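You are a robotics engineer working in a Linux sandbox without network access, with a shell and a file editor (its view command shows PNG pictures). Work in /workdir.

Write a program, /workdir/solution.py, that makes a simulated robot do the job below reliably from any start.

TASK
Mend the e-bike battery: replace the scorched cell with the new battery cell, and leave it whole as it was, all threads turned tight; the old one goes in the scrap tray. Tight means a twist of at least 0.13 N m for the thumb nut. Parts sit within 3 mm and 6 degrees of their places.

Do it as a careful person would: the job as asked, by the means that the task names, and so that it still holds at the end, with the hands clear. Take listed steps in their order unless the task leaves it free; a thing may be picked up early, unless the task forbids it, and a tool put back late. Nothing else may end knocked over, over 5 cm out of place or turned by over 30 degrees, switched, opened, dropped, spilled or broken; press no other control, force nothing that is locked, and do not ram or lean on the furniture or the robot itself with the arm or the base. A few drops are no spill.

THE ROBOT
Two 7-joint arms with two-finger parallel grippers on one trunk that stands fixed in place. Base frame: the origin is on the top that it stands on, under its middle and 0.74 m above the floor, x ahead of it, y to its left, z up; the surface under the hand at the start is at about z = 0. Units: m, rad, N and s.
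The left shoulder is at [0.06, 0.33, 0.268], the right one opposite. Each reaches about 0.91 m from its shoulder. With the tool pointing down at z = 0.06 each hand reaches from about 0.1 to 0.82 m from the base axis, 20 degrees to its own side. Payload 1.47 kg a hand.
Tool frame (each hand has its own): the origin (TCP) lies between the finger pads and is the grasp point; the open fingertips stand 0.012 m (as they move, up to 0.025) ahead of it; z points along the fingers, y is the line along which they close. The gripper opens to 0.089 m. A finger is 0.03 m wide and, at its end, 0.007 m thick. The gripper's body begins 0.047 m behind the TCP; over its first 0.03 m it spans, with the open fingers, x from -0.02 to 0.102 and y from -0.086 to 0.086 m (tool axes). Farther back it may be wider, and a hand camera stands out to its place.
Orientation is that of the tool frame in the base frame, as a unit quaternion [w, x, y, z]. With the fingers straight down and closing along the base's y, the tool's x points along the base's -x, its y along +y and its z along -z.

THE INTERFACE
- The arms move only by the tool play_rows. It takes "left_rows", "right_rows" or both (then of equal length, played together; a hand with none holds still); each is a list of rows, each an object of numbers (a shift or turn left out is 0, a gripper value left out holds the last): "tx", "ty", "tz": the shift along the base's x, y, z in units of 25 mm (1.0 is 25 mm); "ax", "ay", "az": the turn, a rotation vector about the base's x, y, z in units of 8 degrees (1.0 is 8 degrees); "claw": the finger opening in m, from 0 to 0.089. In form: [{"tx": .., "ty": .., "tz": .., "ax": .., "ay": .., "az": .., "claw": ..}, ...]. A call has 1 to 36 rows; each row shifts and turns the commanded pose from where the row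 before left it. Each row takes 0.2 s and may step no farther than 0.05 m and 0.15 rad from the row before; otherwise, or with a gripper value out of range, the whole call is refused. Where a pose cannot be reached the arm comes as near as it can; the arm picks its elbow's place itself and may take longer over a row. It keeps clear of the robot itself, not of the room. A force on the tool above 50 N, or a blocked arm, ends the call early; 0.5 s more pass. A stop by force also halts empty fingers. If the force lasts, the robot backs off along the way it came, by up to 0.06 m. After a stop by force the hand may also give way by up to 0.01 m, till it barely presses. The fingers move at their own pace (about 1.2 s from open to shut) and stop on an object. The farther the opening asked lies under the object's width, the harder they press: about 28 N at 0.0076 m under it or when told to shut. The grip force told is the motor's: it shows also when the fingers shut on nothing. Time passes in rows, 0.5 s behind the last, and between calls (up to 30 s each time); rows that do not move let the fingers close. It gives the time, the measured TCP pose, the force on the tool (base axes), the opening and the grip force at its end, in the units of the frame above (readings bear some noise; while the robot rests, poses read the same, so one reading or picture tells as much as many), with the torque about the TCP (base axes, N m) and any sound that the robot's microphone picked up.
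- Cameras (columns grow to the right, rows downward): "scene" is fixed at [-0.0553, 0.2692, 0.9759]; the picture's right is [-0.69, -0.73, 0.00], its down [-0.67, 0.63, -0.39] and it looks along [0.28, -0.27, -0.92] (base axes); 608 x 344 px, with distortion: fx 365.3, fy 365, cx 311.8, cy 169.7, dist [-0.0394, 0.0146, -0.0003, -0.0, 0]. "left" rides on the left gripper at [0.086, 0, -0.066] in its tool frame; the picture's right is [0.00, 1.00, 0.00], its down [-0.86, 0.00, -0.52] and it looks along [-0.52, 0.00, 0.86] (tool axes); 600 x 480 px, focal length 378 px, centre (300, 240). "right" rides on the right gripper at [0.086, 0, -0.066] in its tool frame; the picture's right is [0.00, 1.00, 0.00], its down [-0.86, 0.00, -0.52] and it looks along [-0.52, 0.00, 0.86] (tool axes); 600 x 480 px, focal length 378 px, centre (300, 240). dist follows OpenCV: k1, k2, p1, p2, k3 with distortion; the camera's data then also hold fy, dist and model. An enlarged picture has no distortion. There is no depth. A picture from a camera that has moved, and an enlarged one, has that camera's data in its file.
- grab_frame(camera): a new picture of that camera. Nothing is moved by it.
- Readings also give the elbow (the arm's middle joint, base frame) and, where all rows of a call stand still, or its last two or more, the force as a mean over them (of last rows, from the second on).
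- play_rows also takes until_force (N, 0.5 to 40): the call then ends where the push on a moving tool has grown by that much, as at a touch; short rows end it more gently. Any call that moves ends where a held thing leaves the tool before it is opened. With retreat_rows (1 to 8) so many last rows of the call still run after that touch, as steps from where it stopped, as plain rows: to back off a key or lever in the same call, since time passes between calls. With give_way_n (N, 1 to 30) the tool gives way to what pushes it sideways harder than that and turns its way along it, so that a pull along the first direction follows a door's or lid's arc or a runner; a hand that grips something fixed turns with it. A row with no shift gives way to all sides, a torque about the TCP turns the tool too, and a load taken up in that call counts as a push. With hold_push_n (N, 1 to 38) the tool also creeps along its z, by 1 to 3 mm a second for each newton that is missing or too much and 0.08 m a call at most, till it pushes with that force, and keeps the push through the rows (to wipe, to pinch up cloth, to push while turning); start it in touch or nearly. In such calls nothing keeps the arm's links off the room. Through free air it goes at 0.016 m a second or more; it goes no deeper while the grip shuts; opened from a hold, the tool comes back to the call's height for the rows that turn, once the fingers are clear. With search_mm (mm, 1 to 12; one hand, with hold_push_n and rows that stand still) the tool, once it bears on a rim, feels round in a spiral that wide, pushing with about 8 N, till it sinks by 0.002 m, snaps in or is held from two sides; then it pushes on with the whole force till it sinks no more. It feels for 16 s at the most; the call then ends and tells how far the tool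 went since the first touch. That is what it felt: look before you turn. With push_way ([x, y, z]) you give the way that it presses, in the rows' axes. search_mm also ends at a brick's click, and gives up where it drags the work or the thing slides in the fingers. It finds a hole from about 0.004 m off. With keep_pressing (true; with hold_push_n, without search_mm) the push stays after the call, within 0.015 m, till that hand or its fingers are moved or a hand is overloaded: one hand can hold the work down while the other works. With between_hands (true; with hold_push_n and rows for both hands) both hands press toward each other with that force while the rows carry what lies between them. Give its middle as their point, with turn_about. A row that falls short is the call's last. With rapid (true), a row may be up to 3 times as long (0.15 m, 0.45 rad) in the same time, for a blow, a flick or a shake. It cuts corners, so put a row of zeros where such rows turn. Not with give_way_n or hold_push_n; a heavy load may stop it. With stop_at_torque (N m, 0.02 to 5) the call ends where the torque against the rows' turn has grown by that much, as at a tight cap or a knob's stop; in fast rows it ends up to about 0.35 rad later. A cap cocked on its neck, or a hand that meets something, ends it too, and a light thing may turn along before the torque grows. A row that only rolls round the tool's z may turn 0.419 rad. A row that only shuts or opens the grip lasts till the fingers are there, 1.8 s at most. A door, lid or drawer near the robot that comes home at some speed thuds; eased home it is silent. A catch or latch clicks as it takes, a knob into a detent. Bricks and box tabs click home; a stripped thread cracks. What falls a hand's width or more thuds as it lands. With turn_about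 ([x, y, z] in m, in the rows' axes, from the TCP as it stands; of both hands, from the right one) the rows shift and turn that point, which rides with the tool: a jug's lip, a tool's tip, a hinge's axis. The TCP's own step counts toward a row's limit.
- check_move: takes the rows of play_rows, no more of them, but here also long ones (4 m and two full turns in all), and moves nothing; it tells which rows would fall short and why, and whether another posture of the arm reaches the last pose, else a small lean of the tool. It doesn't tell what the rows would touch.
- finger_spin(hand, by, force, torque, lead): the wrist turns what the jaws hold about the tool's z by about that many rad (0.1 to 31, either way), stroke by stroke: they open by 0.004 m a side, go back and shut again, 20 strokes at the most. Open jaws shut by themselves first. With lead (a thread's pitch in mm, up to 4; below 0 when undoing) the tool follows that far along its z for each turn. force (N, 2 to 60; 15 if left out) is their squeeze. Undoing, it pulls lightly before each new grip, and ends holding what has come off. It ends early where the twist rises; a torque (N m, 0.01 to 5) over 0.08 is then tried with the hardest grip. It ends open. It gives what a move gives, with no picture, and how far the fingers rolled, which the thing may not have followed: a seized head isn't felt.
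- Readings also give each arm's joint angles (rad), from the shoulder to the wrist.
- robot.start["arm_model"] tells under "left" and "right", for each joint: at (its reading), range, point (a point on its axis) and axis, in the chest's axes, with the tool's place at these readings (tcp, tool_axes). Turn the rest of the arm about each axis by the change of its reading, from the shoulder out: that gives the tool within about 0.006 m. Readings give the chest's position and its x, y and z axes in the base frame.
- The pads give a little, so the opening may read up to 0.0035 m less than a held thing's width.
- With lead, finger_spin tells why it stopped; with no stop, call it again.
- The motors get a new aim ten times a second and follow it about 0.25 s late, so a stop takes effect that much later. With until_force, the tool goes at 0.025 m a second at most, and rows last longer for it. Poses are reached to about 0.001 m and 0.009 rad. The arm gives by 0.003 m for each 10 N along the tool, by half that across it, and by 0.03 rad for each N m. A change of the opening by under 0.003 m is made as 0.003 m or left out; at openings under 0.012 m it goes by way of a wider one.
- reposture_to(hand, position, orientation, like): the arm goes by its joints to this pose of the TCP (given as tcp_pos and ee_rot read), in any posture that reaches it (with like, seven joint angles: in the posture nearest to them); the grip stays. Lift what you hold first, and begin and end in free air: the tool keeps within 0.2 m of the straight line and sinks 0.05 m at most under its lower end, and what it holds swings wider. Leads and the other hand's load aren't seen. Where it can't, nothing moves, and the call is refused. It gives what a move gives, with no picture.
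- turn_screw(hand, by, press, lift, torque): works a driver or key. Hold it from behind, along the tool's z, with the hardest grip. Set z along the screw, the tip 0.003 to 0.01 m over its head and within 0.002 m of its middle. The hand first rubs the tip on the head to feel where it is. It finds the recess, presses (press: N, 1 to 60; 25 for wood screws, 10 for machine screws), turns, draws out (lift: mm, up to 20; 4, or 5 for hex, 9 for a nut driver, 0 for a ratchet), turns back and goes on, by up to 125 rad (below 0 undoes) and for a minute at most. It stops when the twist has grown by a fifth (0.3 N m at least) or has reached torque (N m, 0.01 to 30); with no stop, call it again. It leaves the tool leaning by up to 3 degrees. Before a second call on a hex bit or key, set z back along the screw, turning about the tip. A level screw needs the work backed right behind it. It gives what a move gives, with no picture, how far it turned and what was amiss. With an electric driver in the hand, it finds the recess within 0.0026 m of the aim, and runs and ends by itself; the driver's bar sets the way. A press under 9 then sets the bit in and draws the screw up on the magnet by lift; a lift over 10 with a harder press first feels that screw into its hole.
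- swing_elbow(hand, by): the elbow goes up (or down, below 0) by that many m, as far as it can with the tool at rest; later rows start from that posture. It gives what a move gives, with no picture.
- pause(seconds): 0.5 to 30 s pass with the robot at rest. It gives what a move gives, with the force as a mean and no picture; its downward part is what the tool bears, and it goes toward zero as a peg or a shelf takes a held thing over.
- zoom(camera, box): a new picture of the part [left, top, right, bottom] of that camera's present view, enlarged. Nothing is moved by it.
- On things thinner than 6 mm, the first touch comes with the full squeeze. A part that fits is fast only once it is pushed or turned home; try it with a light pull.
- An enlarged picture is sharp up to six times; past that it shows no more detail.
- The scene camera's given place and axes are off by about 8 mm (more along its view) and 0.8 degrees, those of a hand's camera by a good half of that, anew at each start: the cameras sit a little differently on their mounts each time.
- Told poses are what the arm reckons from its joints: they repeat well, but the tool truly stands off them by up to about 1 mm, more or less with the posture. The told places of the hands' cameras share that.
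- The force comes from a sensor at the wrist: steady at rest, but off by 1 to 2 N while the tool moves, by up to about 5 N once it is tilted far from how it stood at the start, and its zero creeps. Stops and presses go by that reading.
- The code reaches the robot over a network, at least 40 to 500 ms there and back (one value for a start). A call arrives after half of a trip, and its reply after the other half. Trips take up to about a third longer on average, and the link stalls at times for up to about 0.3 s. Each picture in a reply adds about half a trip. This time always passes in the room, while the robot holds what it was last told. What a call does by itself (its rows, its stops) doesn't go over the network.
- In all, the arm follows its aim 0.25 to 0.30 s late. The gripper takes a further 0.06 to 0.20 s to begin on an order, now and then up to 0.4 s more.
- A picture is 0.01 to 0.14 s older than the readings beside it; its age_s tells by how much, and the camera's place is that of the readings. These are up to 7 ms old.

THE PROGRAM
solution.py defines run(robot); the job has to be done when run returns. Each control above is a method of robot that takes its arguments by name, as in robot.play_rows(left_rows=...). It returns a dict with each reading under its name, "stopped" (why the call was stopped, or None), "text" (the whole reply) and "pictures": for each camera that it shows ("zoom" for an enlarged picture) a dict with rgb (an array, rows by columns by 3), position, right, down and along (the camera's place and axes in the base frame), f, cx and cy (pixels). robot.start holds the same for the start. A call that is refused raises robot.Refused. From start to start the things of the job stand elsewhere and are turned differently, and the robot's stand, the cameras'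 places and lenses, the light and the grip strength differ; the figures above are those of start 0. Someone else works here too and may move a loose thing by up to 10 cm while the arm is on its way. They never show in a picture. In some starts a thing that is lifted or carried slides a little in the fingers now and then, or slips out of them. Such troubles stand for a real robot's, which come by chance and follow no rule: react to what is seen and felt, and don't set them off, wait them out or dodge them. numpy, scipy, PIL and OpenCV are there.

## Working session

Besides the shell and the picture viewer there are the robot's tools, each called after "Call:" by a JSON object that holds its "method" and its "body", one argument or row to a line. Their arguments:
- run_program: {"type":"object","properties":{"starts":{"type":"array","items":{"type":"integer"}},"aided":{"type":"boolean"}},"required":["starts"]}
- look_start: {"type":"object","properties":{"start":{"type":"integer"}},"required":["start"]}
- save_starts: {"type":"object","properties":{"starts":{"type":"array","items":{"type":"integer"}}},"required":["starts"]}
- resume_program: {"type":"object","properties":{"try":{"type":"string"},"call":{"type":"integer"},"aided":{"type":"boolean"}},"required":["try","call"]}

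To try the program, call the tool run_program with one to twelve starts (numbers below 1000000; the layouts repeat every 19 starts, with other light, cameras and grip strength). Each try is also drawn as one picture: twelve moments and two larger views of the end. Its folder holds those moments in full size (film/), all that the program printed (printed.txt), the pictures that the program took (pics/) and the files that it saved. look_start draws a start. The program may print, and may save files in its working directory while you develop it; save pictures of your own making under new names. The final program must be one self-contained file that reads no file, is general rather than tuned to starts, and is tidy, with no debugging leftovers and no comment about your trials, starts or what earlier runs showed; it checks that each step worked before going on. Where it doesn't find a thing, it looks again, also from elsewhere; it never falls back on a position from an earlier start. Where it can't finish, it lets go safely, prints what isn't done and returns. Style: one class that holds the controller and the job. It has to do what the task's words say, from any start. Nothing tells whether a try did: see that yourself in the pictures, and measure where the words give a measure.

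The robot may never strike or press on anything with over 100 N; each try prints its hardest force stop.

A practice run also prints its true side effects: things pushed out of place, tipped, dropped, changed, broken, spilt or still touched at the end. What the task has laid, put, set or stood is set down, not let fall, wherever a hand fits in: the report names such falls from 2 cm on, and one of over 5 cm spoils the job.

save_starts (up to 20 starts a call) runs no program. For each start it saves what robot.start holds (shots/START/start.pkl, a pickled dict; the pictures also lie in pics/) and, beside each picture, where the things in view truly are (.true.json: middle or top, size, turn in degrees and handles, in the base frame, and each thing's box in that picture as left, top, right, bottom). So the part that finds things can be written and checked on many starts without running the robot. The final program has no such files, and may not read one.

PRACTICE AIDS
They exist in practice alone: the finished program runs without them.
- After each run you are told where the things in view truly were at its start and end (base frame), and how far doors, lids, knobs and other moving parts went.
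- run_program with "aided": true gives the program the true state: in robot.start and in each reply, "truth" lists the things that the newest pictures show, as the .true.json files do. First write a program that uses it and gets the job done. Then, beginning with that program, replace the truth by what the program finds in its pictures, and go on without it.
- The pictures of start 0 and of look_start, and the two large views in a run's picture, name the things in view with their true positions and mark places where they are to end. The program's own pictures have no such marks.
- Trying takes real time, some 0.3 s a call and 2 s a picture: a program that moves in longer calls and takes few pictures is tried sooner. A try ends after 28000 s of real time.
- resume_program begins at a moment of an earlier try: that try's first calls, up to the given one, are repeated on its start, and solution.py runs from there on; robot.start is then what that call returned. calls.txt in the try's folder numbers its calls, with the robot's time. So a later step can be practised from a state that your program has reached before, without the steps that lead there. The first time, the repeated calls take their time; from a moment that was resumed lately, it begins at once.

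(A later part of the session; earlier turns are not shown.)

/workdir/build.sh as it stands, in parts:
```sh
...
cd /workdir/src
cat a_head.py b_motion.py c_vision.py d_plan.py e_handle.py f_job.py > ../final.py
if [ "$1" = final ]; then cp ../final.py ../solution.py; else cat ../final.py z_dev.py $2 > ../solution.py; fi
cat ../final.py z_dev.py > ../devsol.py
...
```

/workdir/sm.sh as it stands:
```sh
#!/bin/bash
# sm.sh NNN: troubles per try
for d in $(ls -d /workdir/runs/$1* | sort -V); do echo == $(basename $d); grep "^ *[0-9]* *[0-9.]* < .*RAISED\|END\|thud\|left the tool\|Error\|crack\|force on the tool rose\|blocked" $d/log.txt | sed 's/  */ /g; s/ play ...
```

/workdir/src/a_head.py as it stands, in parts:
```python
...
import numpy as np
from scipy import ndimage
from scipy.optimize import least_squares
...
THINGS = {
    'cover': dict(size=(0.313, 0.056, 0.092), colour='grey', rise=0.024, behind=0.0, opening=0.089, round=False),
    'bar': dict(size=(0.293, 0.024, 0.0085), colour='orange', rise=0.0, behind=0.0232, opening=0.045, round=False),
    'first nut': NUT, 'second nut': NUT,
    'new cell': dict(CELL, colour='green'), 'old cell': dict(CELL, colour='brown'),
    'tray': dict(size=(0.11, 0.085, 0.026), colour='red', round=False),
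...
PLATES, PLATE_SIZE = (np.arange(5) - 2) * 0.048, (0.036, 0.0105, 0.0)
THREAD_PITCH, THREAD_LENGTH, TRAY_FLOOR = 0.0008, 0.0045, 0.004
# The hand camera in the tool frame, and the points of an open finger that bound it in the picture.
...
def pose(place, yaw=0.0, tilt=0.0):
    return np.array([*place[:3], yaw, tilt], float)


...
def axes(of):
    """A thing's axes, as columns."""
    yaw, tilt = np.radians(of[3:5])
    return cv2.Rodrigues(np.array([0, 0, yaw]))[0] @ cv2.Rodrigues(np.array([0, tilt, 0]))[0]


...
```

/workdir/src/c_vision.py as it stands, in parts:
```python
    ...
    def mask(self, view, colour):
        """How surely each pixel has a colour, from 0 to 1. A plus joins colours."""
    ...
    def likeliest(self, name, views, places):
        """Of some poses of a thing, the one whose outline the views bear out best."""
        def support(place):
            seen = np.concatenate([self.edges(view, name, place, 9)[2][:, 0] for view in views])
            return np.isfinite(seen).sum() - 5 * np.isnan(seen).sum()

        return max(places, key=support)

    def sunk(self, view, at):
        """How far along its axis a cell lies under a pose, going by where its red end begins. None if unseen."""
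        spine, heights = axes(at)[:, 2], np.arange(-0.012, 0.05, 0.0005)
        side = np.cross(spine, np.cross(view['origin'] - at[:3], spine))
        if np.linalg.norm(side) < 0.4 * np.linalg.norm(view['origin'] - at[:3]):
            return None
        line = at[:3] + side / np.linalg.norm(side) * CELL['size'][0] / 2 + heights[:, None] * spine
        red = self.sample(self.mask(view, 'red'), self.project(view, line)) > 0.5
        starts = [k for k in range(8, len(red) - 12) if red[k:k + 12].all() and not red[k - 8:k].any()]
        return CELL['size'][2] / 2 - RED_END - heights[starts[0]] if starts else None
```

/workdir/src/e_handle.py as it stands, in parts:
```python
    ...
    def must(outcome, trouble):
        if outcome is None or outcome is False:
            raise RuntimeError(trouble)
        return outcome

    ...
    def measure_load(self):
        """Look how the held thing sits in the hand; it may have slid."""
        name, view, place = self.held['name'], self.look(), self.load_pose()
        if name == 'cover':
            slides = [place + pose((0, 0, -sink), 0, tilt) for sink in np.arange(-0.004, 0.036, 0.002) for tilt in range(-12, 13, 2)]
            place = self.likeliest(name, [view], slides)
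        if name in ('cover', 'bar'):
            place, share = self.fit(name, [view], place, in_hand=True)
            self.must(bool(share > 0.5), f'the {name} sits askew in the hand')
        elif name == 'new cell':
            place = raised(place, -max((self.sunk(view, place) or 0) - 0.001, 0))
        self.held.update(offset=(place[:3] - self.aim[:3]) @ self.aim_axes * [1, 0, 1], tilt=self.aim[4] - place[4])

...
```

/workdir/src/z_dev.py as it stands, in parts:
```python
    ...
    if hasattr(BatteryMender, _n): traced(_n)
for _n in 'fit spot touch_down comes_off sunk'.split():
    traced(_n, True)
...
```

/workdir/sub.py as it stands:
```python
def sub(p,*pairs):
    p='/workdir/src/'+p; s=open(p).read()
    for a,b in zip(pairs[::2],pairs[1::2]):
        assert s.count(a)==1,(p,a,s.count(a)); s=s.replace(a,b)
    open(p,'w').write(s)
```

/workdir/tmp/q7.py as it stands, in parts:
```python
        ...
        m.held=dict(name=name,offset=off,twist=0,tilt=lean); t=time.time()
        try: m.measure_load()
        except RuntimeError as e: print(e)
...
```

View /workdir/tmp/a.png

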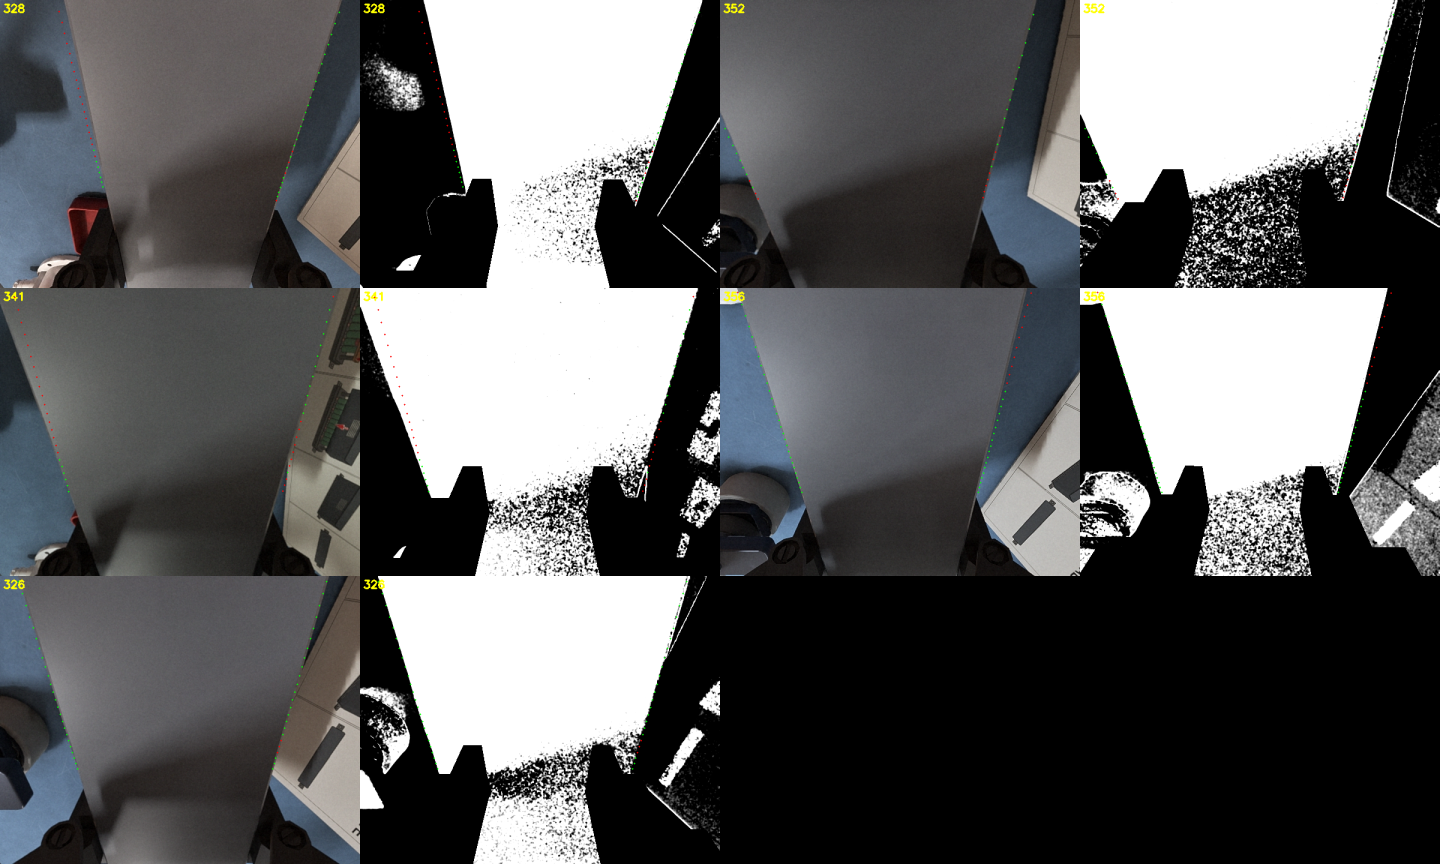

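```bash
cd /workdir && cat > tmp/e4.py <<'EOF'
from sub import sub
sub('c_vision.py', '''    def sunk(self, view, at):''', '''    def sagged(self, view, at):
        """The pose of the held cover, which may have slid down or tipped, from how wide its top looks row by row."""
        _, width, height = THINGS['cover']['size']
        grey, ridge = ndimage.median_filter(self.mask(view, 'grey')[:220], (1, 9)) > 0.5, []
        for row in range(0, 220, 5):
            left, right = 300 - np.argmin(grey[row, 300::-1]), 300 + np.argmin(grey[row, 300:])
            if left < 280 and right > 320:
                ray = np.r_[([(left + right) / 2, row] - view['centre']) / view['f'], 1]
                ridge.append(view['origin'] + view['axes'] @ ray * view['f'] * (width - BEVEL) / (right - left - 1))
        if len(ridge) < 12:
            return at
        along, _, up = ((np.array(ridge) - at[:3]) @ axes(at)).T
        slope, top = stats.siegelslopes(up, along)[:2]
        return at + pose(axes(at) @ [slope * (height / 2 - THINGS['cover']['rise']), 0, top - height / 2], 0, -np.degrees(slope))

    def sunk(self, view, at):''')
sub('a_head.py', "from scipy import ndimage", "from scipy import ndimage, stats", "THREAD_PITCH, THREAD_LENGTH, TRAY_FLOOR = 0.0008, 0.0045, 0.004", "THREAD_PITCH, THREAD_LENGTH, TRAY_FLOOR, BEVEL = 0.0008, 0.0045, 0.004, 0.0")
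sub('e_handle.py', '''            slides = [place + pose((0, 0, -sink), 0, tilt) for sink in np.arange(-0.004, 0.036, 0.002) for tilt in range(-12, 13, 2)]
            place = self.likeliest(name, [view], slides)
        if name in ('cover', 'bar'):
''', '''            place = self.sagged(view, place)
        elif name == 'bar':
''')
EOF
PYTHONPATH=. python tmp/e4.py && ./build.sh && python tmp/q7.py 2>&1 | sed 's/0000000000*[0-9]*//g; s/new cell[^|]*|//; s/row[^|]*|//'; grep -n "> pick cover" -A14 runs/025_start16/log.txt | tail -22 | cut -c1-170
```

```text
1260 final.py
s/025_start0   cover 0 [0.2 0.  3. ] -0.6 0.0s | 
s/025_start1   cover 0 [ 0.2 -0.  12.8] -0.5 0.0s | cover 0 [-1.1  0.  -2.3] 2.9 0.0s | 
/025_start11 
/025_start13   cover 0 [-0. -0. -0.] 0.0 0.0s | 
/025_start14   
/025_start15   cover 0 [-0.3  0.   1. ] 0.7 0.0s | 
/025_start16   
/025_start17   
/025_start18  
s/025_start2   cover 0 [ 0.  -0.   1.2] -0.0 0.0s | 
s/025_start6   cover 0 [-0.  -0.   1.9] 0.0 0.0s | 
s/025_start7   
62-  39   64.1    > work_with right
63-  40   67.3   play 3  aim [ 0.2748  0.0301  0.194 -90.005  0.  ] at [0.2759, 0.0301, 0.1951] w 0.0888 g 0.0 F [0.1, -0.1, -0.5] J [0.8,-0.1,0.2,2.3,0.0,1.0,-0.6] 
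64-  41   67.3   < fit cover [<view 41>] [ 0.2748  0.0301  0.06  -90.005  0.  ] = [[ 0.2751  0.0309  0.06  -89.8705  0.  ], 0.9855] 
65-  42   69.5   play 2  aim [ 0.2748  0.0301  0.12  -90.005  0.  ] at [0.2751, 0.0314, 0.1195] w 0.0888 g 0.0 F [0.1, 0.0, -0.4] J [0.8,0.0,0.3,2.4,0.0,0.8,-0.5] 
66-  43   71.7   play 8 {'until_force': 4} aim [ 0.2748  0.0301  0.084 -90.005  0.  ] at [0.2754, 0.0308, 0.0836] w 0.0888 g 0.0 F [0.1, 0.1, -0.5] J [0.8,0.1,0.3,2.4,-0.
67-  44   73.9   play 1  aim [ 0.2748  0.0301  0.084 -90.005  0.  ] at [0.2752, 0.0307, 0.0837] w 0.056 g 27.5 F [-0.1, -0.2, -0.4] J [0.8,0.1,0.3,2.4,-0.0,0.7,-0.5] 
--
538: 316  696.5  > pick cover
539- 317  698.1   play 1  aim [ 0.2749 -0.1067  0.1543 -74.8857 -0.1606] at [0.2753, -0.1064, 0.1544] w 0.0888 g 0.0 F [0.4, 0.2, -0.3] J [0.6,-0.5,0.2,2.7,0.1,0.9,-1.1] 
540- 317  698.1   > approach ~ [cover]
541- 319  701.7    play 14  aim [ 0.4486 -0.4436  0.18  -75.0408  0.  ] at [0.4491, -0.4436, 0.1806] w 0.0888 g 0.1 F [0.3, 0.4, -0.5] J [0.2,-0.2,-0.5,2.4,-0.1,0.9,-2.0]
542- 319  701.7   < approach = [[ 0.4486 -0.4436  0.18  -75.0408  0.  ], [ 0.4202 -0.3374  0.18  -75.0408  0.  ], [ 0.4202 -0.3374  0.07  -75.0408  0.  ], [ 0.4202 -0.337
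543- 319  701.7   > find cover
544- 320  701.7    TRUTH battery cell [0.274, 0.042, 0.043] 120.0 0
545- 320  701.7     < fit cover [<view 320>] [ 0.4482 -0.4454  0.046 -76.    0.  ] = [[ 0.4483 -0.4448  0.046 -75.1127  0.  ], 0] 
546- 320  701.7     < fit cover [<view 320>] [ 0.4162 -0.3454  0.046 -72.    0.  ] = [[ 0.4203 -0.3395  0.046 -75.111  0.  ], 0.9701] 
547- 320  701.7     < fit cover [<view 320>] [ 0.4226 -0.3481  0.046 -75.1127  0.  ] = [[ 0.4203 -0.3395  0.046 -75.1111  0.  ], 0.9701] 
548- 320  701.7     < fit cover [<view 320>] [ 0.4203 -0.3395  0.046 -75.111  0.  ] = [[ 0.4203 -0.3395  0.046 -75.111  0.  ], 0.9701] 
549- 320  701.7    < spot cover [<view 320>] [ 0.4202 -0.3374  0.046 -75.0408  0.  ] 0.14 = [ 0.4203 -0.3395  0.046 -75.1111  0.  ] (1.0s)
550- 320  701.7    > work_with right
551- 321  704.3   play 3  aim [ 0.4203 -0.3395  0.18  -75.1111  0.  ] at [0.4205, -0.3393, 0.1791] w 0.0888 g 0.1 F [0.5, 0.3, -0.3] J [0.3,-0.3,-0.3,2.5,-0.1,1.0,-1.8] 
552- 322  704.3   < fit cover [<view 322>] [ 0.4203 -0.3395  0.046 -75.1111  0.  ] = [[ 0.4201 -0.3377  0.046 -75.0488  0.  ], 0.9744] 
```

```bash
cd /workdir && python - <<'EOF'
import re
s=open('src/c_vision.py').read()
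a=s.index('    def sagged'); b=s.index('    def sunk')
s=s[:a]+'''    def sag(self, view, at):
        """How far the top of the held cover lies under a pose, going by how wide it looks row by row."""
        _, width, height = THINGS['cover']['size']
        grey, depths = ndimage.median_filter(self.mask(view, 'grey')[:220], (1, 9)) > 0.5, []
        for row in range(0, 220, 5):
            left, right = 300 - np.argmin(grey[row, 300::-1]), 300 + np.argmin(grey[row, 300:])
            if left < 280 and right > 320:
                ray = view['axes'] @ np.r_[[(left + right) / 2, row] - view['centre'], view['f']]
                depths.append(at[2] + height / 2 - view['origin'][2] - ray[2] * width / (right - left))
        return np.median(depths) if len(depths) > 10 else 0.0

'''+s[b:]
open('src/c_vision.py','w').write(s)
EOF
cat > tmp/e5.py <<'EOF'
from sub import sub
sub('a_head.py', "from scipy import ndimage, stats", "from scipy import ndimage",  "THREAD_PITCH, THREAD_LENGTH, TRAY_FLOOR, BEVEL = 0.0008, 0.0045, 0.004, 0.0","THREAD_PITCH, THREAD_LENGTH, TRAY_FLOOR = 0.0008, 0.0045, 0.004")
sub('e_handle.py', '''            place = self.sagged(view, place)
''', '''            self.must(bool(abs(self.sag(view, place) - 0.002) < 0.006), 'the cover has slid in the fingers')
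''')
sub('z_dev.py', "'fit spot touch_down comes_off sunk'", "'fit spot touch_down comes_off sunk sag'")
EOF
PYTHONPATH=. python tmp/e5.py && sed -i 's/try: m.measure_load()/try: name=="cover" and print("sag %.4f"%m.sag(v,m.load_pose()),end=" "); m.measure_load()/' tmp/q7.py && ./build.sh && python tmp/q7.py 2>&1 | sed 's/0000000000*[0-9]*//g; s/new cell[^|]*|//; s/row[^|]*|//'; time python mock.py q 2>&1 | cut -c1-150
```

```text
1256 final.py
s/025_start0   sag 0.0015 cover 0 [0. 0. 0.] 0.0 0.0s | 
s/025_start1   sag 0.0119 the cover has slid in the fingers
cover 0 [0. 0. 0.] 0 0.0s | sag 0.0014 cover 0 [0. 0. 0.] 0.0 0.0s | 
/025_start11 
/025_start13   sag 0.0000 cover 0 [-0. -0. -0.] 0.0 0.0s | 
/025_start14   
/025_start15   sag 0.0013 cover 0 [ 0.  0. -0.] 0.0 0.0s | 
/025_start16   
/025_start17   
/025_start18  
s/025_start2   sag 0.0008 cover 0 [ 0. -0.  0.] 0.0 0.0s | 
s/025_start6   sag 0.0017 cover 0 [ 0. -0. -0.] 0.0 0.0s | 
s/025_start7   
layout 0 The battery is mended.
    [('r', [0.006, 0.229, 0.07, -234.359, -15.0])] 4s
layout 1 The battery is mended.
    [('r', [0.414, 0.31, 0.07, -223.739, -15.0])] 1s
layout 2 The battery is mended.
    [('r', [0.121, -0.036, 0.07, -56.652, 0.0])] 4s
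layout 3 The battery is mended.
    [('r', [0.137, 0.145, 0.07, -54.182, 0.0])] 3s
layout 4 The battery is mended.
    [('r', [0.398, 0.371, 0.07, 34.106, -15.0])] 3s
layout 5 The battery is mended.
    [('r', [0.366, 0.054, 0.07, -83.502, 0.0])] 1s
layout 6 The battery is mended.
    [('l', [0.08, 0.439, 0.068, 22.176, 30.0])] 3s
layout 7 The battery is mended.
    [('r', [0.065, 0.16, 0.07, -45.55, 0.0])] 2s
layout 8 The battery is mended.
    [('r', [0.439, 0.304, 0.07, -1.068, -15.0])] 5s
layout 9 The battery is mended.
    [('r', [0.152, 0.306, 0.07, -157.957, -15.0])] 4s
layout 10 The battery is mended.
    [('r', [0.211, 0.027, 0.07, -67.877, 0.0])] 3s
layout 11 The battery is mended.
    [('r', [0.042, 0.239, 0.068, -237.861, -30.0]), ('r', [0.4, -0.39, 0.07, -55.008, 0.0])] 5s
layout 12 The battery is mended.
    [('r', [0.027, 0.239, 0.07, -251.557, -15.0])] 3s
layout 13 The battery is mended.
    [('l', [0.06, 0.441, 0.068, 32.721, 30.0])] 3s
layout 14 The battery is mended.
    [('r', [0.154, 0.225, 0.07, -84.602, 0.0])] 2s
layout 15 The battery is mended.
    [('r', [0.329, 0.15, 0.07, -119.294, 0.0])] 2s
layout 16 The battery is mended.
    [('r', [0.179, 0.046, 0.07, -62.554, 0.0])] 3s
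layout 17 The battery is mended.
    [('r', [0.186, 0.028, 0.07, -64.381, 0.0])] 3s
layout 18 The battery is mended.
    [('r', [0.233, 0.197, 0.07, -93.127, 0.0])] 3s
real	2m10.603s
user	2m7.998s
sys	0m1.693s
```

Call:
{"method": "run_program", "body": {
  "starts": [193,194,195,197,198,199,200,201,202,204,206,208],
  "aided": true
}}

```text
start 193: the program ran to its end; ended at 727 s after 346 calls; force stops 0; side effects: none; picture: runs/032_start193/film.png
truly, at the start (base frame, m): battery cell middle [0.136, 0.144, 0.035], turned -12.0 degrees; battery cover middle [0.275, 0.13, 0.06], turned -90.0 degrees; pack scrap top [0.337, -0.177, 0.004], turned -66.0 degrees; battery leaflet middle [0.462, 0.264, 0.133], turned -89.0 degrees; cell block middle [0.275, 0.46, 0.011], turned -90.0 degrees; scrap tray middle [0.337, -0.177, 0.013], turned -66.0 degrees
truly, at the end (base frame, m): battery cell middle [0.275, 0.142, 0.043], turned -48.0 degrees; battery cover middle [0.275, 0.13, 0.06], turned -90.0 degrees; scorched cell middle [0.335, -0.177, 0.039], turned -151.0 degrees; pack scrap top [0.337, -0.177, 0.004], turned -66.0 degrees; scrap tray middle [0.337, -0.177, 0.013], turned -66.0 degrees
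The battery is mended.

start 194: the program ran to its end; ended at 852 s after 353 calls; force stops 0; side effects: none; picture: runs/032_start194/film.png
truly, at the start (base frame, m): battery cell middle [0.4, 0.373, 0.035], turned 24.0 degrees; battery cover middle [0.225, 0.18, 0.06], turned -90.0 degrees; pack scrap top [0.341, -0.077, 0.004], turned -94.0 degrees; battery leaflet middle [0.507, 0.091, 0.133], turned -92.0 degrees; scrap tray middle [0.341, -0.077, 0.013], turned -94.0 degrees; cell block middle [0.225, 0.51, 0.011], turned -90.0 degrees
truly, at the end (base frame, m): battery cell middle [0.225, 0.192, 0.043], turned 80.0 degrees; battery cover middle [0.225, 0.18, 0.06], turned -90.0 degrees; scorched cell middle [0.341, -0.079, 0.039], turned -108.0 degrees; pack scrap top [0.341, -0.077, 0.004], turned -94.0 degrees
The battery is mended.

start 195: the program ran to its end; ended at 723 s after 351 calls; force stops 0; side effects: none; picture: runs/032_start195/film.png
truly, at the start (base frame, m): battery cell middle [0.366, 0.053, 0.035], turned 165.0 degrees; battery cover middle [0.275, 0.18, 0.06], turned -90.0 degrees; pack scrap top [0.294, -0.145, 0.004], turned -90.0 degrees; battery leaflet middle [0.556, 0.299, 0.133], turned -71.0 degrees; cell block middle [0.275, 0.51, 0.011], turned -90.0 degrees; scrap tray middle [0.294, -0.145, 0.013], turned -90.0 degrees
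truly, at the end (base frame, m): battery cover middle [0.275, 0.18, 0.06], turned -90.0 degrees; scorched cell middle [0.294, -0.146, 0.039], turned -142.0 degrees; pack scrap top [0.294, -0.145, 0.004], turned -90.0 degrees; scrap tray middle [0.294, -0.145, 0.013], turned -90.0 degrees
The battery is mended.

start 197: the program ran to its end; ended at 473 s after 1202 calls; force stops 0; side effects: pack cell4 is still touched; picture: runs/032_start197/film.png
truly, at the start (base frame, m): battery cell middle [0.066, 0.16, 0.035], turned 60.0 degrees; battery cover middle [0.175, 0.13, 0.06], turned -90.0 degrees; pack scrap top [0.142, -0.151, 0.004], turned -112.0 degrees; battery leaflet middle [0.405, 0.244, 0.133], turned -73.0 degrees; cell block middle [0.175, 0.46, 0.011], turned -90.0 degrees
truly, at the end (base frame, m): 
Stopped because there is no room for the new cell. Not done: fit the new cell; put the bar back on; put the second nut back on; put the first nut back on; put the cover back on

start 198: the program ran to its end; ended at 637 s after 296 calls; force stops 0; side effects: none; picture: runs/032_start198/film.png
truly, at the start (base frame, m): battery cell middle [0.442, 0.303, 0.035], turned 10.0 degrees; battery cover middle [0.275, 0.08, 0.06], turned -90.0 degrees; pack scrap top [0.257, -0.247, 0.004], turned -81.0 degrees; battery leaflet middle [0.483, 0.001, 0.133], turned -92.0 degrees; scrap tray middle [0.257, -0.247, 0.013], turned -81.0 degrees; cell block middle [0.275, 0.41, 0.011], turned -90.0 degrees
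truly, at the end (base frame, m): 
Stopped because there is no way to the first nut. Not done: put the first nut back on; put the cover back on

start 199: the program ran to its end; ended at 673 s after 993 calls; force stops 0; side effects: none; picture: runs/032_start199/film.png
truly, at the start (base frame, m): battery cell middle [0.149, 0.305, 0.035], turned 153.0 degrees; battery cover middle [0.275, 0.13, 0.06], turned -90.0 degrees; pack scrap top [0.143, -0.111, 0.004], turned -57.0 degrees; cell block middle [0.275, 0.46, 0.011], turned -90.0 degrees; battery leaflet middle [0.485, 0.001, 0.133], turned -70.0 degrees
truly, at the end (base frame, m): 
Stopped because there is no way to the new cell. Not done: fit the new cell; put the bar back on; put the second nut back on; put the first nut back on; put the cover back on

start 200: the program ran to its end; ended at 513 s after 440 calls; force stops 0; side effects: pack rail is still touched; picture: runs/032_start200/film.png
truly, at the start (base frame, m): battery cell middle [0.211, 0.025, 0.035], turned 41.0 degrees; battery cover middle [0.275, 0.03, 0.06], turned -90.0 degrees; pack scrap top [0.146, -0.098, 0.004], turned 10.0 degrees; battery leaflet middle [0.495, -0.024, 0.133], turned -91.0 degrees; cell block middle [0.275, 0.36, 0.011], turned -90.0 degrees; scrap tray middle [0.146, -0.098, 0.013], turned 10.0 degrees
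truly, at the end (base frame, m): 
Stopped because there is no room for the bar. Not done: put the bar back on; put the second nut back on; put the first nut back on; put the cover back on

start 201: the program ran to its end; ended at 744 s after 453 calls; force stops 0; side effects: none; picture: runs/032_start201/film.png
truly, at the start (base frame, m): battery cell middle [0.032, 0.243, 0.035], turned 152.0 degrees; battery cover middle [0.175, 0.13, 0.06], turned -90.0 degrees; pack scrap top [0.105, -0.154, 0.004], turned -126.0 degrees; battery leaflet middle [0.441, 0.091, 0.133], turned -84.0 degrees; cell block middle [0.175, 0.46, 0.011], turned -90.0 degrees
truly, at the end (base frame, m): 
Stopped because the right arm fell short. Not done: put the second nut back on; put the first nut back on; put the cover back on

start 202: the program ran to its end; ended at 477 s after 797 calls; force stops 0; side effects: pack cell4 is still touched; picture: runs/032_start202/film.png
truly, at the start (base frame, m): battery cell middle [0.026, 0.244, 0.035], turned 63.0 degrees; battery cover middle [0.225, 0.13, 0.06], turned -90.0 degrees; pack scrap top [0.147, -0.187, 0.004], turned -54.0 degrees; battery leaflet middle [0.508, 0.011, 0.133], turned -101.0 degrees; cell block middle [0.225, 0.46, 0.011], turned -90.0 degrees
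truly, at the end (base frame, m): 
Stopped because there is no room for the new cell. Not done: fit the new cell; put the bar back on; put the second nut back on; put the first nut back on; put the cover back on

start 204: the program ran to its end; ended at 849 s after 399 calls; force stops 0; side effects: none; picture: runs/032_start204/film.png
truly, at the start (base frame, m): battery cell middle [0.154, 0.226, 0.035], turned -45.0 degrees; battery cover middle [0.275, 0.03, 0.06], turned -90.0 degrees; pack scrap top [0.376, 0.003, 0.004], turned 89.0 degrees; battery leaflet middle [0.581, -0.081, 0.133], turned -100.0 degrees; scrap tray middle [0.376, 0.003, 0.013], turned 89.0 degrees; cell block middle [0.275, 0.36, 0.011], turned -90.0 degrees
truly, at the end (base frame, m): battery cell middle [0.274, 0.042, 0.043], turned -36.0 degrees; battery cover middle [0.275, 0.03, 0.06], turned -90.0 degrees; scorched cell middle [0.376, 0.004, 0.039], turned -134.0 degrees; pack scrap top [0.376, 0.003, 0.004], turned 89.0 degrees; battery leaflet middle [0.581, -0.081, 0.133], turned -100.0 degrees
The battery is mended.

start 206: the program ran to its end; ended at 784 s after 361 calls; force stops 0; side effects: none; picture: runs/032_start206/film.png
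truly, at the start (base frame, m): battery cell middle [0.178, 0.048, 0.035], turned 148.0 degrees; battery cover middle [0.275, 0.03, 0.06], turned -90.0 degrees; pack scrap top [0.157, -0.16, 0.004], turned -65.0 degrees; battery leaflet middle [0.52, 0.039, 0.133], turned -75.0 degrees; scrap tray middle [0.157, -0.16, 0.013], turned -65.0 degrees; cell block middle [0.275, 0.36, 0.011], turned -90.0 degrees
truly, at the end (base frame, m): battery cover middle [0.275, 0.03, 0.06], turned -90.0 degrees; scorched cell middle [0.156, -0.16, 0.039], turned -120.0 degrees; pack scrap top [0.157, -0.16, 0.004], turned -65.0 degrees
The battery is mended.

start 208: the program ran to its end; ended at 751 s after 351 calls; force stops 0; side effects: none; picture: runs/032_start208/film.png
truly, at the start (base frame, m): battery cell middle [0.232, 0.197, 0.035], turned 17.0 degrees; battery cover middle [0.175, 0.03, 0.06], turned -90.0 degrees; pack scrap top [0.299, -0.229, 0.004], turned -51.0 degrees; battery leaflet middle [0.505, 0.107, 0.133], turned -93.0 degrees; scrap tray middle [0.299, -0.229, 0.013], turned -51.0 degrees
truly, at the end (base frame, m): battery cell middle [0.175, 0.042, 0.043], turned 20.0 degrees; battery cover middle [0.175, 0.03, 0.06], turned -90.0 degrees; scorched cell middle [0.299, -0.23, 0.039], turned -157.0 degrees; pack scrap top [0.299, -0.229, 0.004], turned -51.0 degrees; scrap tray middle [0.299, -0.229, 0.013], turned -51.0 degrees
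The battery is mended.
```

```bash
cd /workdir && ./sm.sh 032 7
```

```text
== 032_start193
 346 727.1 END real 1065 s lens [ 0.0017 -0.0025 0.0036 0.0012 -0.0006 -0.0056]
== 032_start194
 188 441.5 < scrap_old_cell RAISED the tray was moved
 353 851.4 END real 1124 s lens [0.0023 0.0014 0.0083 0.0008 0.0022 0.0062]
== 032_start195
 351 722.9 END real 1007 s lens [ 0.0039 -0.0005 -0.0013 -0.0001 0.0022 0.0031]
== 032_start197
 402 402.1 < fit_new_cell RAISED there is no room for the new cell
 562 402.1 < recover RAISED there is no room for the new cell
 722 402.1 < recover RAISED there is no room for the new cell
 882 402.1 < recover RAISED there is no room for the new cell
1042 402.1 < recover RAISED there is no room for the new cell
1202 402.1 < recover RAISED there is no room for the new cell
1202 402.1 END real 1178 s lens [ 0.0037 0.0022 -0.0041 -0.0012 0.0008 -0.0038]
== 032_start198
 90 191.6 < take_off RAISED the first nut slipped out of the fingers
 129 311.9 !! stopped in row 15 (right hand): the held thing left the tool; the commanded pose is now the measured one
 129 311.9 < take_off RAISED the second nut slipped out of the fingers
 282 622.8 < put_on RAISED there is no way to the first nut
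 285 625.9 < put_on RAISED there is no way to the first nut
 288 629.0 < put_on RAISED there is no way to the first nut
 291 632.3 < put_on RAISED there is no way to the first nut
== 032_start199
 355 472.1 < fit_new_cell RAISED there is no way to the new cell
 514 520.6 < fit_new_cell RAISED there is no way to the new cell
 673 568.0 < fit_new_cell RAISED there is no way to the new cell
 832 616.0 < fit_new_cell RAISED there is no way to the new cell
 991 662.9 < fit_new_cell RAISED there is no way to the new cell
 993 673.0 END real 1740 s lens [ 0.0032 0.0037 0.0059 -0.0002 0.0016 0.0014]
== 032_start200
 227 460.8 < put_on RAISED the fingers missed the bar
 248 487.3 < put_on RAISED there is no way to the seat of the bar
 296 487.3 < recover RAISED there is no room for the bar
 344 487.3 < recover RAISED there is no room for the bar
 392 487.3 < recover RAISED there is no room for the bar
 440 487.3 < recover RAISED there is no room for the bar
 440 487.3 END real 1100 s lens [ 0.0005 0.0055 0.0057 -0.0007 0.0014 0.0077]
== 032_start201
 422 714.4 < put_on RAISED the right arm fell short
 429 720.9 < put_on RAISED the right arm fell short
 436 727.1 < put_on RAISED the right arm fell short
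 443 733.4 < put_on RAISED the right arm fell short
 450 739.8 < put_on RAISED the right arm fell short
 453 743.5 END real 1196 s lens [ 0.001 0.0041 -0.0063 -0.002 0.0004 -0.0001]
== 032_start202
 277 421.8 < fit_new_cell RAISED the right arm fell short
 381 421.8 < recover RAISED there is no room for the new cell
 485 421.8 < recover RAISED there is no room for the new cell
 589 421.8 < recover RAISED there is no room for the new cell
 693 421.8 < recover RAISED there is no room for the new cell
 797 421.8 < recover RAISED there is no room for the new cell
 797 421.8 END real 1094 s lens [ 0.0048 0.0007 0.0016 0. 0.0008 -0.0055]
== 032_start204
 346 743.8 !! stopped in row 9 (right hand): the held thing left the tool; the commanded pose is now the measured one
 346 743.8 < put_on RAISED the cover slipped out of the fingers
 369 797.2 < put_on RAISED the cover does not go into its seat
 371 800.4 !! stopped in row 11 (right hand): the held thing left the tool; the commanded pose is now the measured one
 371 800.4 < recover RAISED the cover slipped out of the fingers
 399 848.9 END real 1189 s lens [-0.0033 0.0015 -0.0008 -0.0005 -0.0008 0.0026]
== 032_start206
 361 783.7 END real 1064 s lens [ 0.0007 0.0034 -0.0017 -0.0012 0.0009 0.004 ]
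== 032_start208
 351 750.7 END real 1019 s lens [-0.0034 -0.0022 0.0041 0.0012 -0.0022 -0.0035]
```

```bash
cd /workdir && for r in 197 199 202; do echo "=== $r"; awk '/> fit_new_cell/{f=1} f' runs/032_start$r/log.txt | grep -v ' play .*J \[[-0-9.,]*\] $' | grep -v '> approach\|> work_with\|TRUTH battery cell\|< fit \|> let_go\|> find' | sed 's/  */ /g; s/\[ /[/g; s/ \]/]/g' | cut -c1-260 | head -14; done
```

```text
=== 197
 213 383.7 > fit_new_cell
 213 383.7 > fetch new cell 0
 213 383.7 > pick new cell ~ None
 215 385.7 check: right hand would fall short: row 18, 19, 20, 21 (row 18: the arm would meet the robot's body; short by 0.0 m and 0.279 rad; another posture of the arm reaches the last pose)
 216 385.7 check: right hand would fall short: row 18, 19, 20, 21 (row 18: the arm would meet the robot's body; short by 0.0 m and 0.297 rad; another posture of the arm reaches the last pose)
 217 385.7 check: right hand would fall short: row 19, 20, 21 (row 19: the arm would meet the robot's body; short by 0.0 m and 0.349 rad; another posture of the arm reaches the last pose)
 218 385.7 check: right hand would fall short: row 19, 20, 21 (row 19: the arm would meet the robot's body; short by 0.0 m and 0.349 rad; another posture of the arm reaches the last pose)
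 219 385.7 check: right hand would fall short: row 18, 19, 20, 21, 22 (row 18: the arm would meet the robot's body; short by 0.0 m and 0.244 rad; another posture of the arm reaches the last pose)
 220 385.7 check: right hand would fall short: row 17, 18, 19, 20, 21 (row 17: the arm would meet the robot's body; short by 0.0 m and 0.244 rad; another posture of the arm reaches the last pose)
 221 385.7 check: right hand would fall short: row 17, 18, 19 (row 17: the arm would meet the robot's body; short by 0.0 m and 0.087 rad; no clear posture reaches the last pose from here; it does with the tool turned by [0.14, 0.227, 0.0] rad about
 222 385.7 check: right hand would fall short: row 16, 17, 18, 19, 20, 21, 22, 23 (row 16: the arm would meet the other arm; short by 0.014 m and 0.0 rad; another posture of the arm reaches the last pose)
 223 385.7 check: right hand would fall short: row 14, 15, 16, 17, 18, 19, 20, 21 (row 14: the arm would meet the other arm; short by 0.015 m and 0.0 rad; another posture of the arm reaches the last pose)
 224 385.7 check: right hand would fall short: row 20, 21 (row 20: the arm would meet the robot's body; short by 0.0 m and 0.14 rad; no clear posture reaches the last pose from here; it does with the tool turned by [0.192, 0.175, 0.0] rad about the
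 225 385.7 check: right hand would fall short: row 15, 16, 17, 18, 19, 20, 21, 22 (row 15: the arm would meet the other arm; short by 0.028 m and 0.0 rad; another posture of the arm reaches the last pose)
=== 199
 198 430.1 > fit_new_cell
 198 430.1 > fetch new cell 0
 198 430.1 > pick new cell ~ None
 200 433.8 check: right hand would fall short: row 18, 19 (row 18: the arm would meet the robot's body; short by 0.005 m and 0.0 rad; another posture of the arm reaches the last pose)
 201 433.8 check: right hand would fall short: row 30, 31, 32 (row 30: the arm would meet the robot's body; short by 0.005 m and 0.0 rad; another posture of the arm reaches the last pose)
 202 433.8 check: right hand would fall short: row 19 (row 19: the arm would meet the robot's body; short by 0.04 m and 0.0 rad; another posture of the arm reaches the last pose)
 203 433.8 check: right hand would fall short: row 31, 32 (row 31: the arm would meet the robot's body; short by 0.042 m and 0.0 rad; another posture of the arm reaches the last pose)
 204 433.8 check: right hand would fall short: row 18 (row 18: the arm would meet the robot's body; short by 0.04 m and 0.0 rad; another posture of the arm reaches the last pose)
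 205 433.8 check: right hand would fall short: row 34, 35 (row 34: the arm would meet the robot's body; short by 0.04 m and 0.0 rad; another posture of the arm reaches the last pose)
 206 433.8 check: right hand would fall short: row 17, 18 (row 17: the arm would meet the robot's body; short by 0.004 m and 0.0 rad; another posture of the arm reaches the last pose)
 207 433.8 check: right hand would fall short: row 32, 33, 34 (row 32: the arm would meet the robot's body; short by 0.005 m and 0.0 rad; another posture of the arm reaches the last pose)
 208 433.8 check: right hand would fall short: row 17, 18 (row 17: the arm would meet the robot's body; short by 0.005 m and 0.0 rad; another posture of the arm reaches the last pose)
 209 433.8 check: right hand would fall short: row 25, 26, 27 (row 25: the arm would meet the robot's body; short by 0.004 m and 0.0 rad; another posture of the arm reaches the last pose)
 210 433.8 check: right hand would fall short: row 19 (row 19: the arm would meet the robot's body; short by 0.03 m and 0.0 rad; another posture of the arm reaches the last pose)
=== 202
 185 375.8 > fit_new_cell
 185 375.8 > fetch new cell 0
 185 375.8 > pick new cell ~ None
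 187 377.7 check: right hand would fall short: row 16, 17, 18 (row 16: the arm would meet the robot's body; short by 0.007 m and 0.0 rad; another posture of the arm reaches the last pose)
 188 377.7 check: right hand would fall short: row 24, 25, 26 (row 24: the arm would meet the robot's body; short by 0.007 m and 0.0 rad; another posture of the arm reaches the last pose)
 189 377.7 check: right hand would fall short: row 17, 18, 19 (row 17: the arm would meet the robot's body; short by 0.005 m and 0.0 rad; another posture of the arm reaches the last pose)
 190 377.7 check: right hand would fall short: row 18, 19, 20 (row 18: the arm would meet the robot's body; short by 0.005 m and 0.0 rad; another posture of the arm reaches the last pose)
 191 377.7 check: right hand would fall short: row 19 (row 19: the arm would meet the robot's body; short by 0.024 m and 0.0 rad; another posture of the arm reaches the last pose)
 192 377.7 check: right hand would fall short: row 24 (row 24: the arm would meet the robot's body; short by 0.022 m and 0.0 rad; another posture of the arm reaches the last pose)
 193 377.7 check: right hand would fall short: row 13 (row 13: the arm would meet the robot's body; short by 0.035 m and 0.0 rad; another posture of the arm reaches the last pose)
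 194 377.7 check: right hand would fall short: row 18, 19 (row 18: the arm would meet the other arm; short by 0.034 m and 0.0 rad; another posture of the arm reaches the last pose)
 195 377.7 check: right hand would fall short: row 25 (row 25: the arm would meet the robot's body; short by 0.007 m and 0.0 rad; another posture of the arm reaches the last pose)
 196 377.7 check: right hand would fall short: row 25, 26, 27 (row 25: the arm would meet the robot's body; short by 0.007 m and 0.0 rad; another posture of the arm reaches the last pose)
 197 377.7 check: right hand would fall short: row 16, 17, 18 (row 16: the arm would meet the robot's body; short by 0.029 m and 0.0 rad; no clear posture reaches the last pose from here; it does with the tool turned by [0.07, 0.244, 0.087] rad abo
```

```bash
cd /workdir && cat > lg.sh <<'EOF'
#!/bin/bash
# lg.sh run from to [width]: log without plain moves; runs of check lines are folded
f=$(ls -d /workdir/runs/$1 | head -1)/log.txt
awk -v n=${2:-34} -v m=${3:-99999} '($1>=n && $1<=m) || !($1 ~ /^[0-9]+$/)' $f | grep -v ' play .*J \[[-0-9.,]*\] $' | grep -v '> approach\|> work_with\|  repo \|TRUTH battery cell\|< fit \|comes_off = False\|> let_go\|> find\|< put = True\|< pick = True\|< seat =' | sed 's/  */ /g; s/\[ /[/g; s/ \]/]/g; s/ (right hand)//; s/the force on the tool changed by as much.*/touch/; s/the torque grew by.*/torque/; s/ hand would fall short: row [0-9, ]*(/ /' | awk '/check:/{c++; if(c==1) print; next} {if(c>1) print "   ..." c " checks"; c=0; print} END{if(c>1) print "   ..." c " checks"}' | cut -c1-${4:-200}
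EOF
./lg.sh 032_start197 213 420 230; echo; ./lg.sh 032_start199 198 360 230; echo;  ./lg.sh 032_start202 198 290 230
```

```text
 213 383.7 < spot old cell [<view 213>] [0.143 -0.1494 0.0388 -114.6208 0.] 0.14 = [0.1414 -0.1531 0.035 -180. 0.] 
 213 383.7 > fit_new_cell
 213 383.7 > fetch new cell 0
 213 383.7 > pick new cell ~ None
 215 385.7 check: right row 18: the arm would meet the robot's body; short by 0.0 m and 0.279 rad; another posture of the arm reaches the last pose)
   ...12 checks
 228 390.8 < approach = [[0.0682 0.1596 0.15 -195.9629 0.], [0.0682 0.1596 0.11 -195.9629 0.], [0.0682 0.1596 0.07 -195.9629 0.], [0.0682 0.1596 0.07 -105.9629 0.], [0.0682 0.1596 0.092 -105.9629 0.]] (0.6s)
 229 390.8 < spot new cell [<view 229>] [0.0682 0.1596 0.035 -180. 0.] 0.14 = [0.0671 0.16 0.035 -180. 0.] 
 238 402.1 > seat ~ 0.008
 239 402.1 check: right row 1: the arm would meet the other arm; short by 0.01 m and 0.0 rad; another posture of the arm reaches the last pose)
   ...4 checks
 242 402.1 > put_aside
 242 402.1 > put ~
 243 402.1 check: right row 1: the arm would meet the other arm; short by 0.01 m and 0.0 rad; another posture of the arm reaches the last pose)
   ...160 checks
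 402 402.1 < put = False (4.1s)
 402 402.1 < put_aside RAISED there is no room for the new cell
 402 402.1 < fit_new_cell RAISED there is no room for the new cell
 402 402.1 > recover
 402 402.1 > put_aside
 402 402.1 > put ~
 403 402.1 check: right row 1: the arm would meet the other arm; short by 0.01 m and 0.0 rad; another posture of the arm reaches the last pose)
   ...18 checks

 198 430.1 < spot old cell [<view 198>] [0.1431 -0.1104 0.0398 -110.5227 0.] 0.14 = [0.1328 -0.1066 0.035 -180. 0.] 
 198 430.1 > fit_new_cell
 198 430.1 > fetch new cell 0
 198 430.1 > pick new cell ~ None
 200 433.8 check: right row 18: the arm would meet the robot's body; short by 0.005 m and 0.0 rad; another posture of the arm reaches the last pose)
   ...28 checks
 227 433.8 < pick = False (2.5s)
 229 446.0 > pick new cell ~ None
 231 447.7 check: left row 13: the arm would meet the robot's body; short by 0.007 m and 0.0 rad; another posture of the arm reaches the last pose)
   ...38 checks
 268 447.7 < pick = False (2.0s)
 268 447.7 > pick new cell ~ None
 270 456.5 check: left row 14: the arm would meet the robot's body; short by 0.042 m and 0.0 rad; another posture of the arm reaches the last pose)
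   ...48 checks
 317 456.5 < pick = False (2.0s)
 320 471.2 > pick new cell ~ None
 322 472.1 check: right row 21: the arm would meet the robot's body; short by 0.04 m and 0.0 rad; another posture of the arm reaches the last pose)
   ...34 checks
 355 472.1 < pick = False (2.5s)
 355 472.1 < fetch RAISED there is no way to the new cell
 355 472.1 < fit_new_cell RAISED there is no way to the new cell
 355 472.1 > recover
 357 482.3 > fit_new_cell
 357 482.3 > fetch new cell 0
 357 482.3 > pick new cell ~ None
 359 483.6 check: right row 20: the arm would meet the robot's body; short by 0.005 m and 0.0 rad; another posture of the arm reaches the last pose)
   ...2 checks

 198 377.7 check: right row 19: the arm would meet the robot's body; short by 0.027 m and 0.0 rad; another posture of the arm reaches the last pose)
   ...14 checks
 211 377.7 < pick = False (1.9s)
 213 386.5 > pick new cell ~ None
 215 388.1 check: left row 27: the arm would meet the robot's body; short by 0.035 m and 0.0 rad; no clear posture reaches the last pose from here; it does with the tool turned by [0.087, 0.489, 0.175] rad about t
   ...19 checks
 233 388.1 < pick = False (1.5s)
 233 388.1 > pick new cell ~ None
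 235 391.8 check: left row 27: the arm would meet the robot's body; short by 0.03 m and 0.0 rad; no clear posture reaches the last pose from here; it does with the tool turned by [0.087, 0.489, 0.175] rad about th
   ...19 checks
 253 391.8 < pick = False (1.4s)
 256 400.1 > pick new cell ~ None
 258 400.9 check: right row 20: the arm would meet the robot's body; short by 0.009 m and 0.0 rad; no clear posture reaches the last pose from here; it does with the tool turned by [0.105, 0.227, 0.052] ra
   ...9 checks
 269 412.1 < approach = [[0.0212 0.218 0.1517 78.3745 -15.], [0.0233 0.2282 0.1131 78.3745 -15.], [0.0253 0.2383 0.0744 78.3745 -15.], [0.0227 0.2256 0.1447 78.3745 -15.]] (0.6s)
 270 412.1 < spot new cell [<view 270>] [0.0262 0.2426 0.035 -180. 0.] 0.14 = [0.0246 0.2434 0.035 -180. 0.] 
 276 420.7 play 5 {'until_force': 38} aim [0.0237 0.2391 0.0964 78.3745 -15.] at [0.0238, 0.2384, 0.0778] w 0.0208 g 28.2 F [-0.1, -0.2, -0.5] J [0.5,1.6,1.7,2.0,-1.8,1.6,-2.0] !! right hand out of reach, approached as far as the 
 277 421.8 paus 0 {'seconds': 0.5} aim [0.0237 0.2391 0.0964 78.3745 -15.] at [0.0238, 0.2384, 0.0778] w 0.0208 g 27.7 F [-0.1, -0.1, -0.5] J [0.5,1.6,1.7,2.0,-1.8,1.6,-2.0] 
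 277 421.8 < pick RAISED the right arm fell short
 277 421.8 < fetch RAISED the right arm fell short
 277 421.8 < fit_new_cell RAISED the right arm fell short
 277 421.8 > recover
 277 421.8 > put_aside
 277 421.8 > put ~
 278 421.8 check: right row 1: the arm would meet the other arm; short by 0.029 m and 0.0 rad; another posture of the arm reaches the last pose)
   ...13 checks
```

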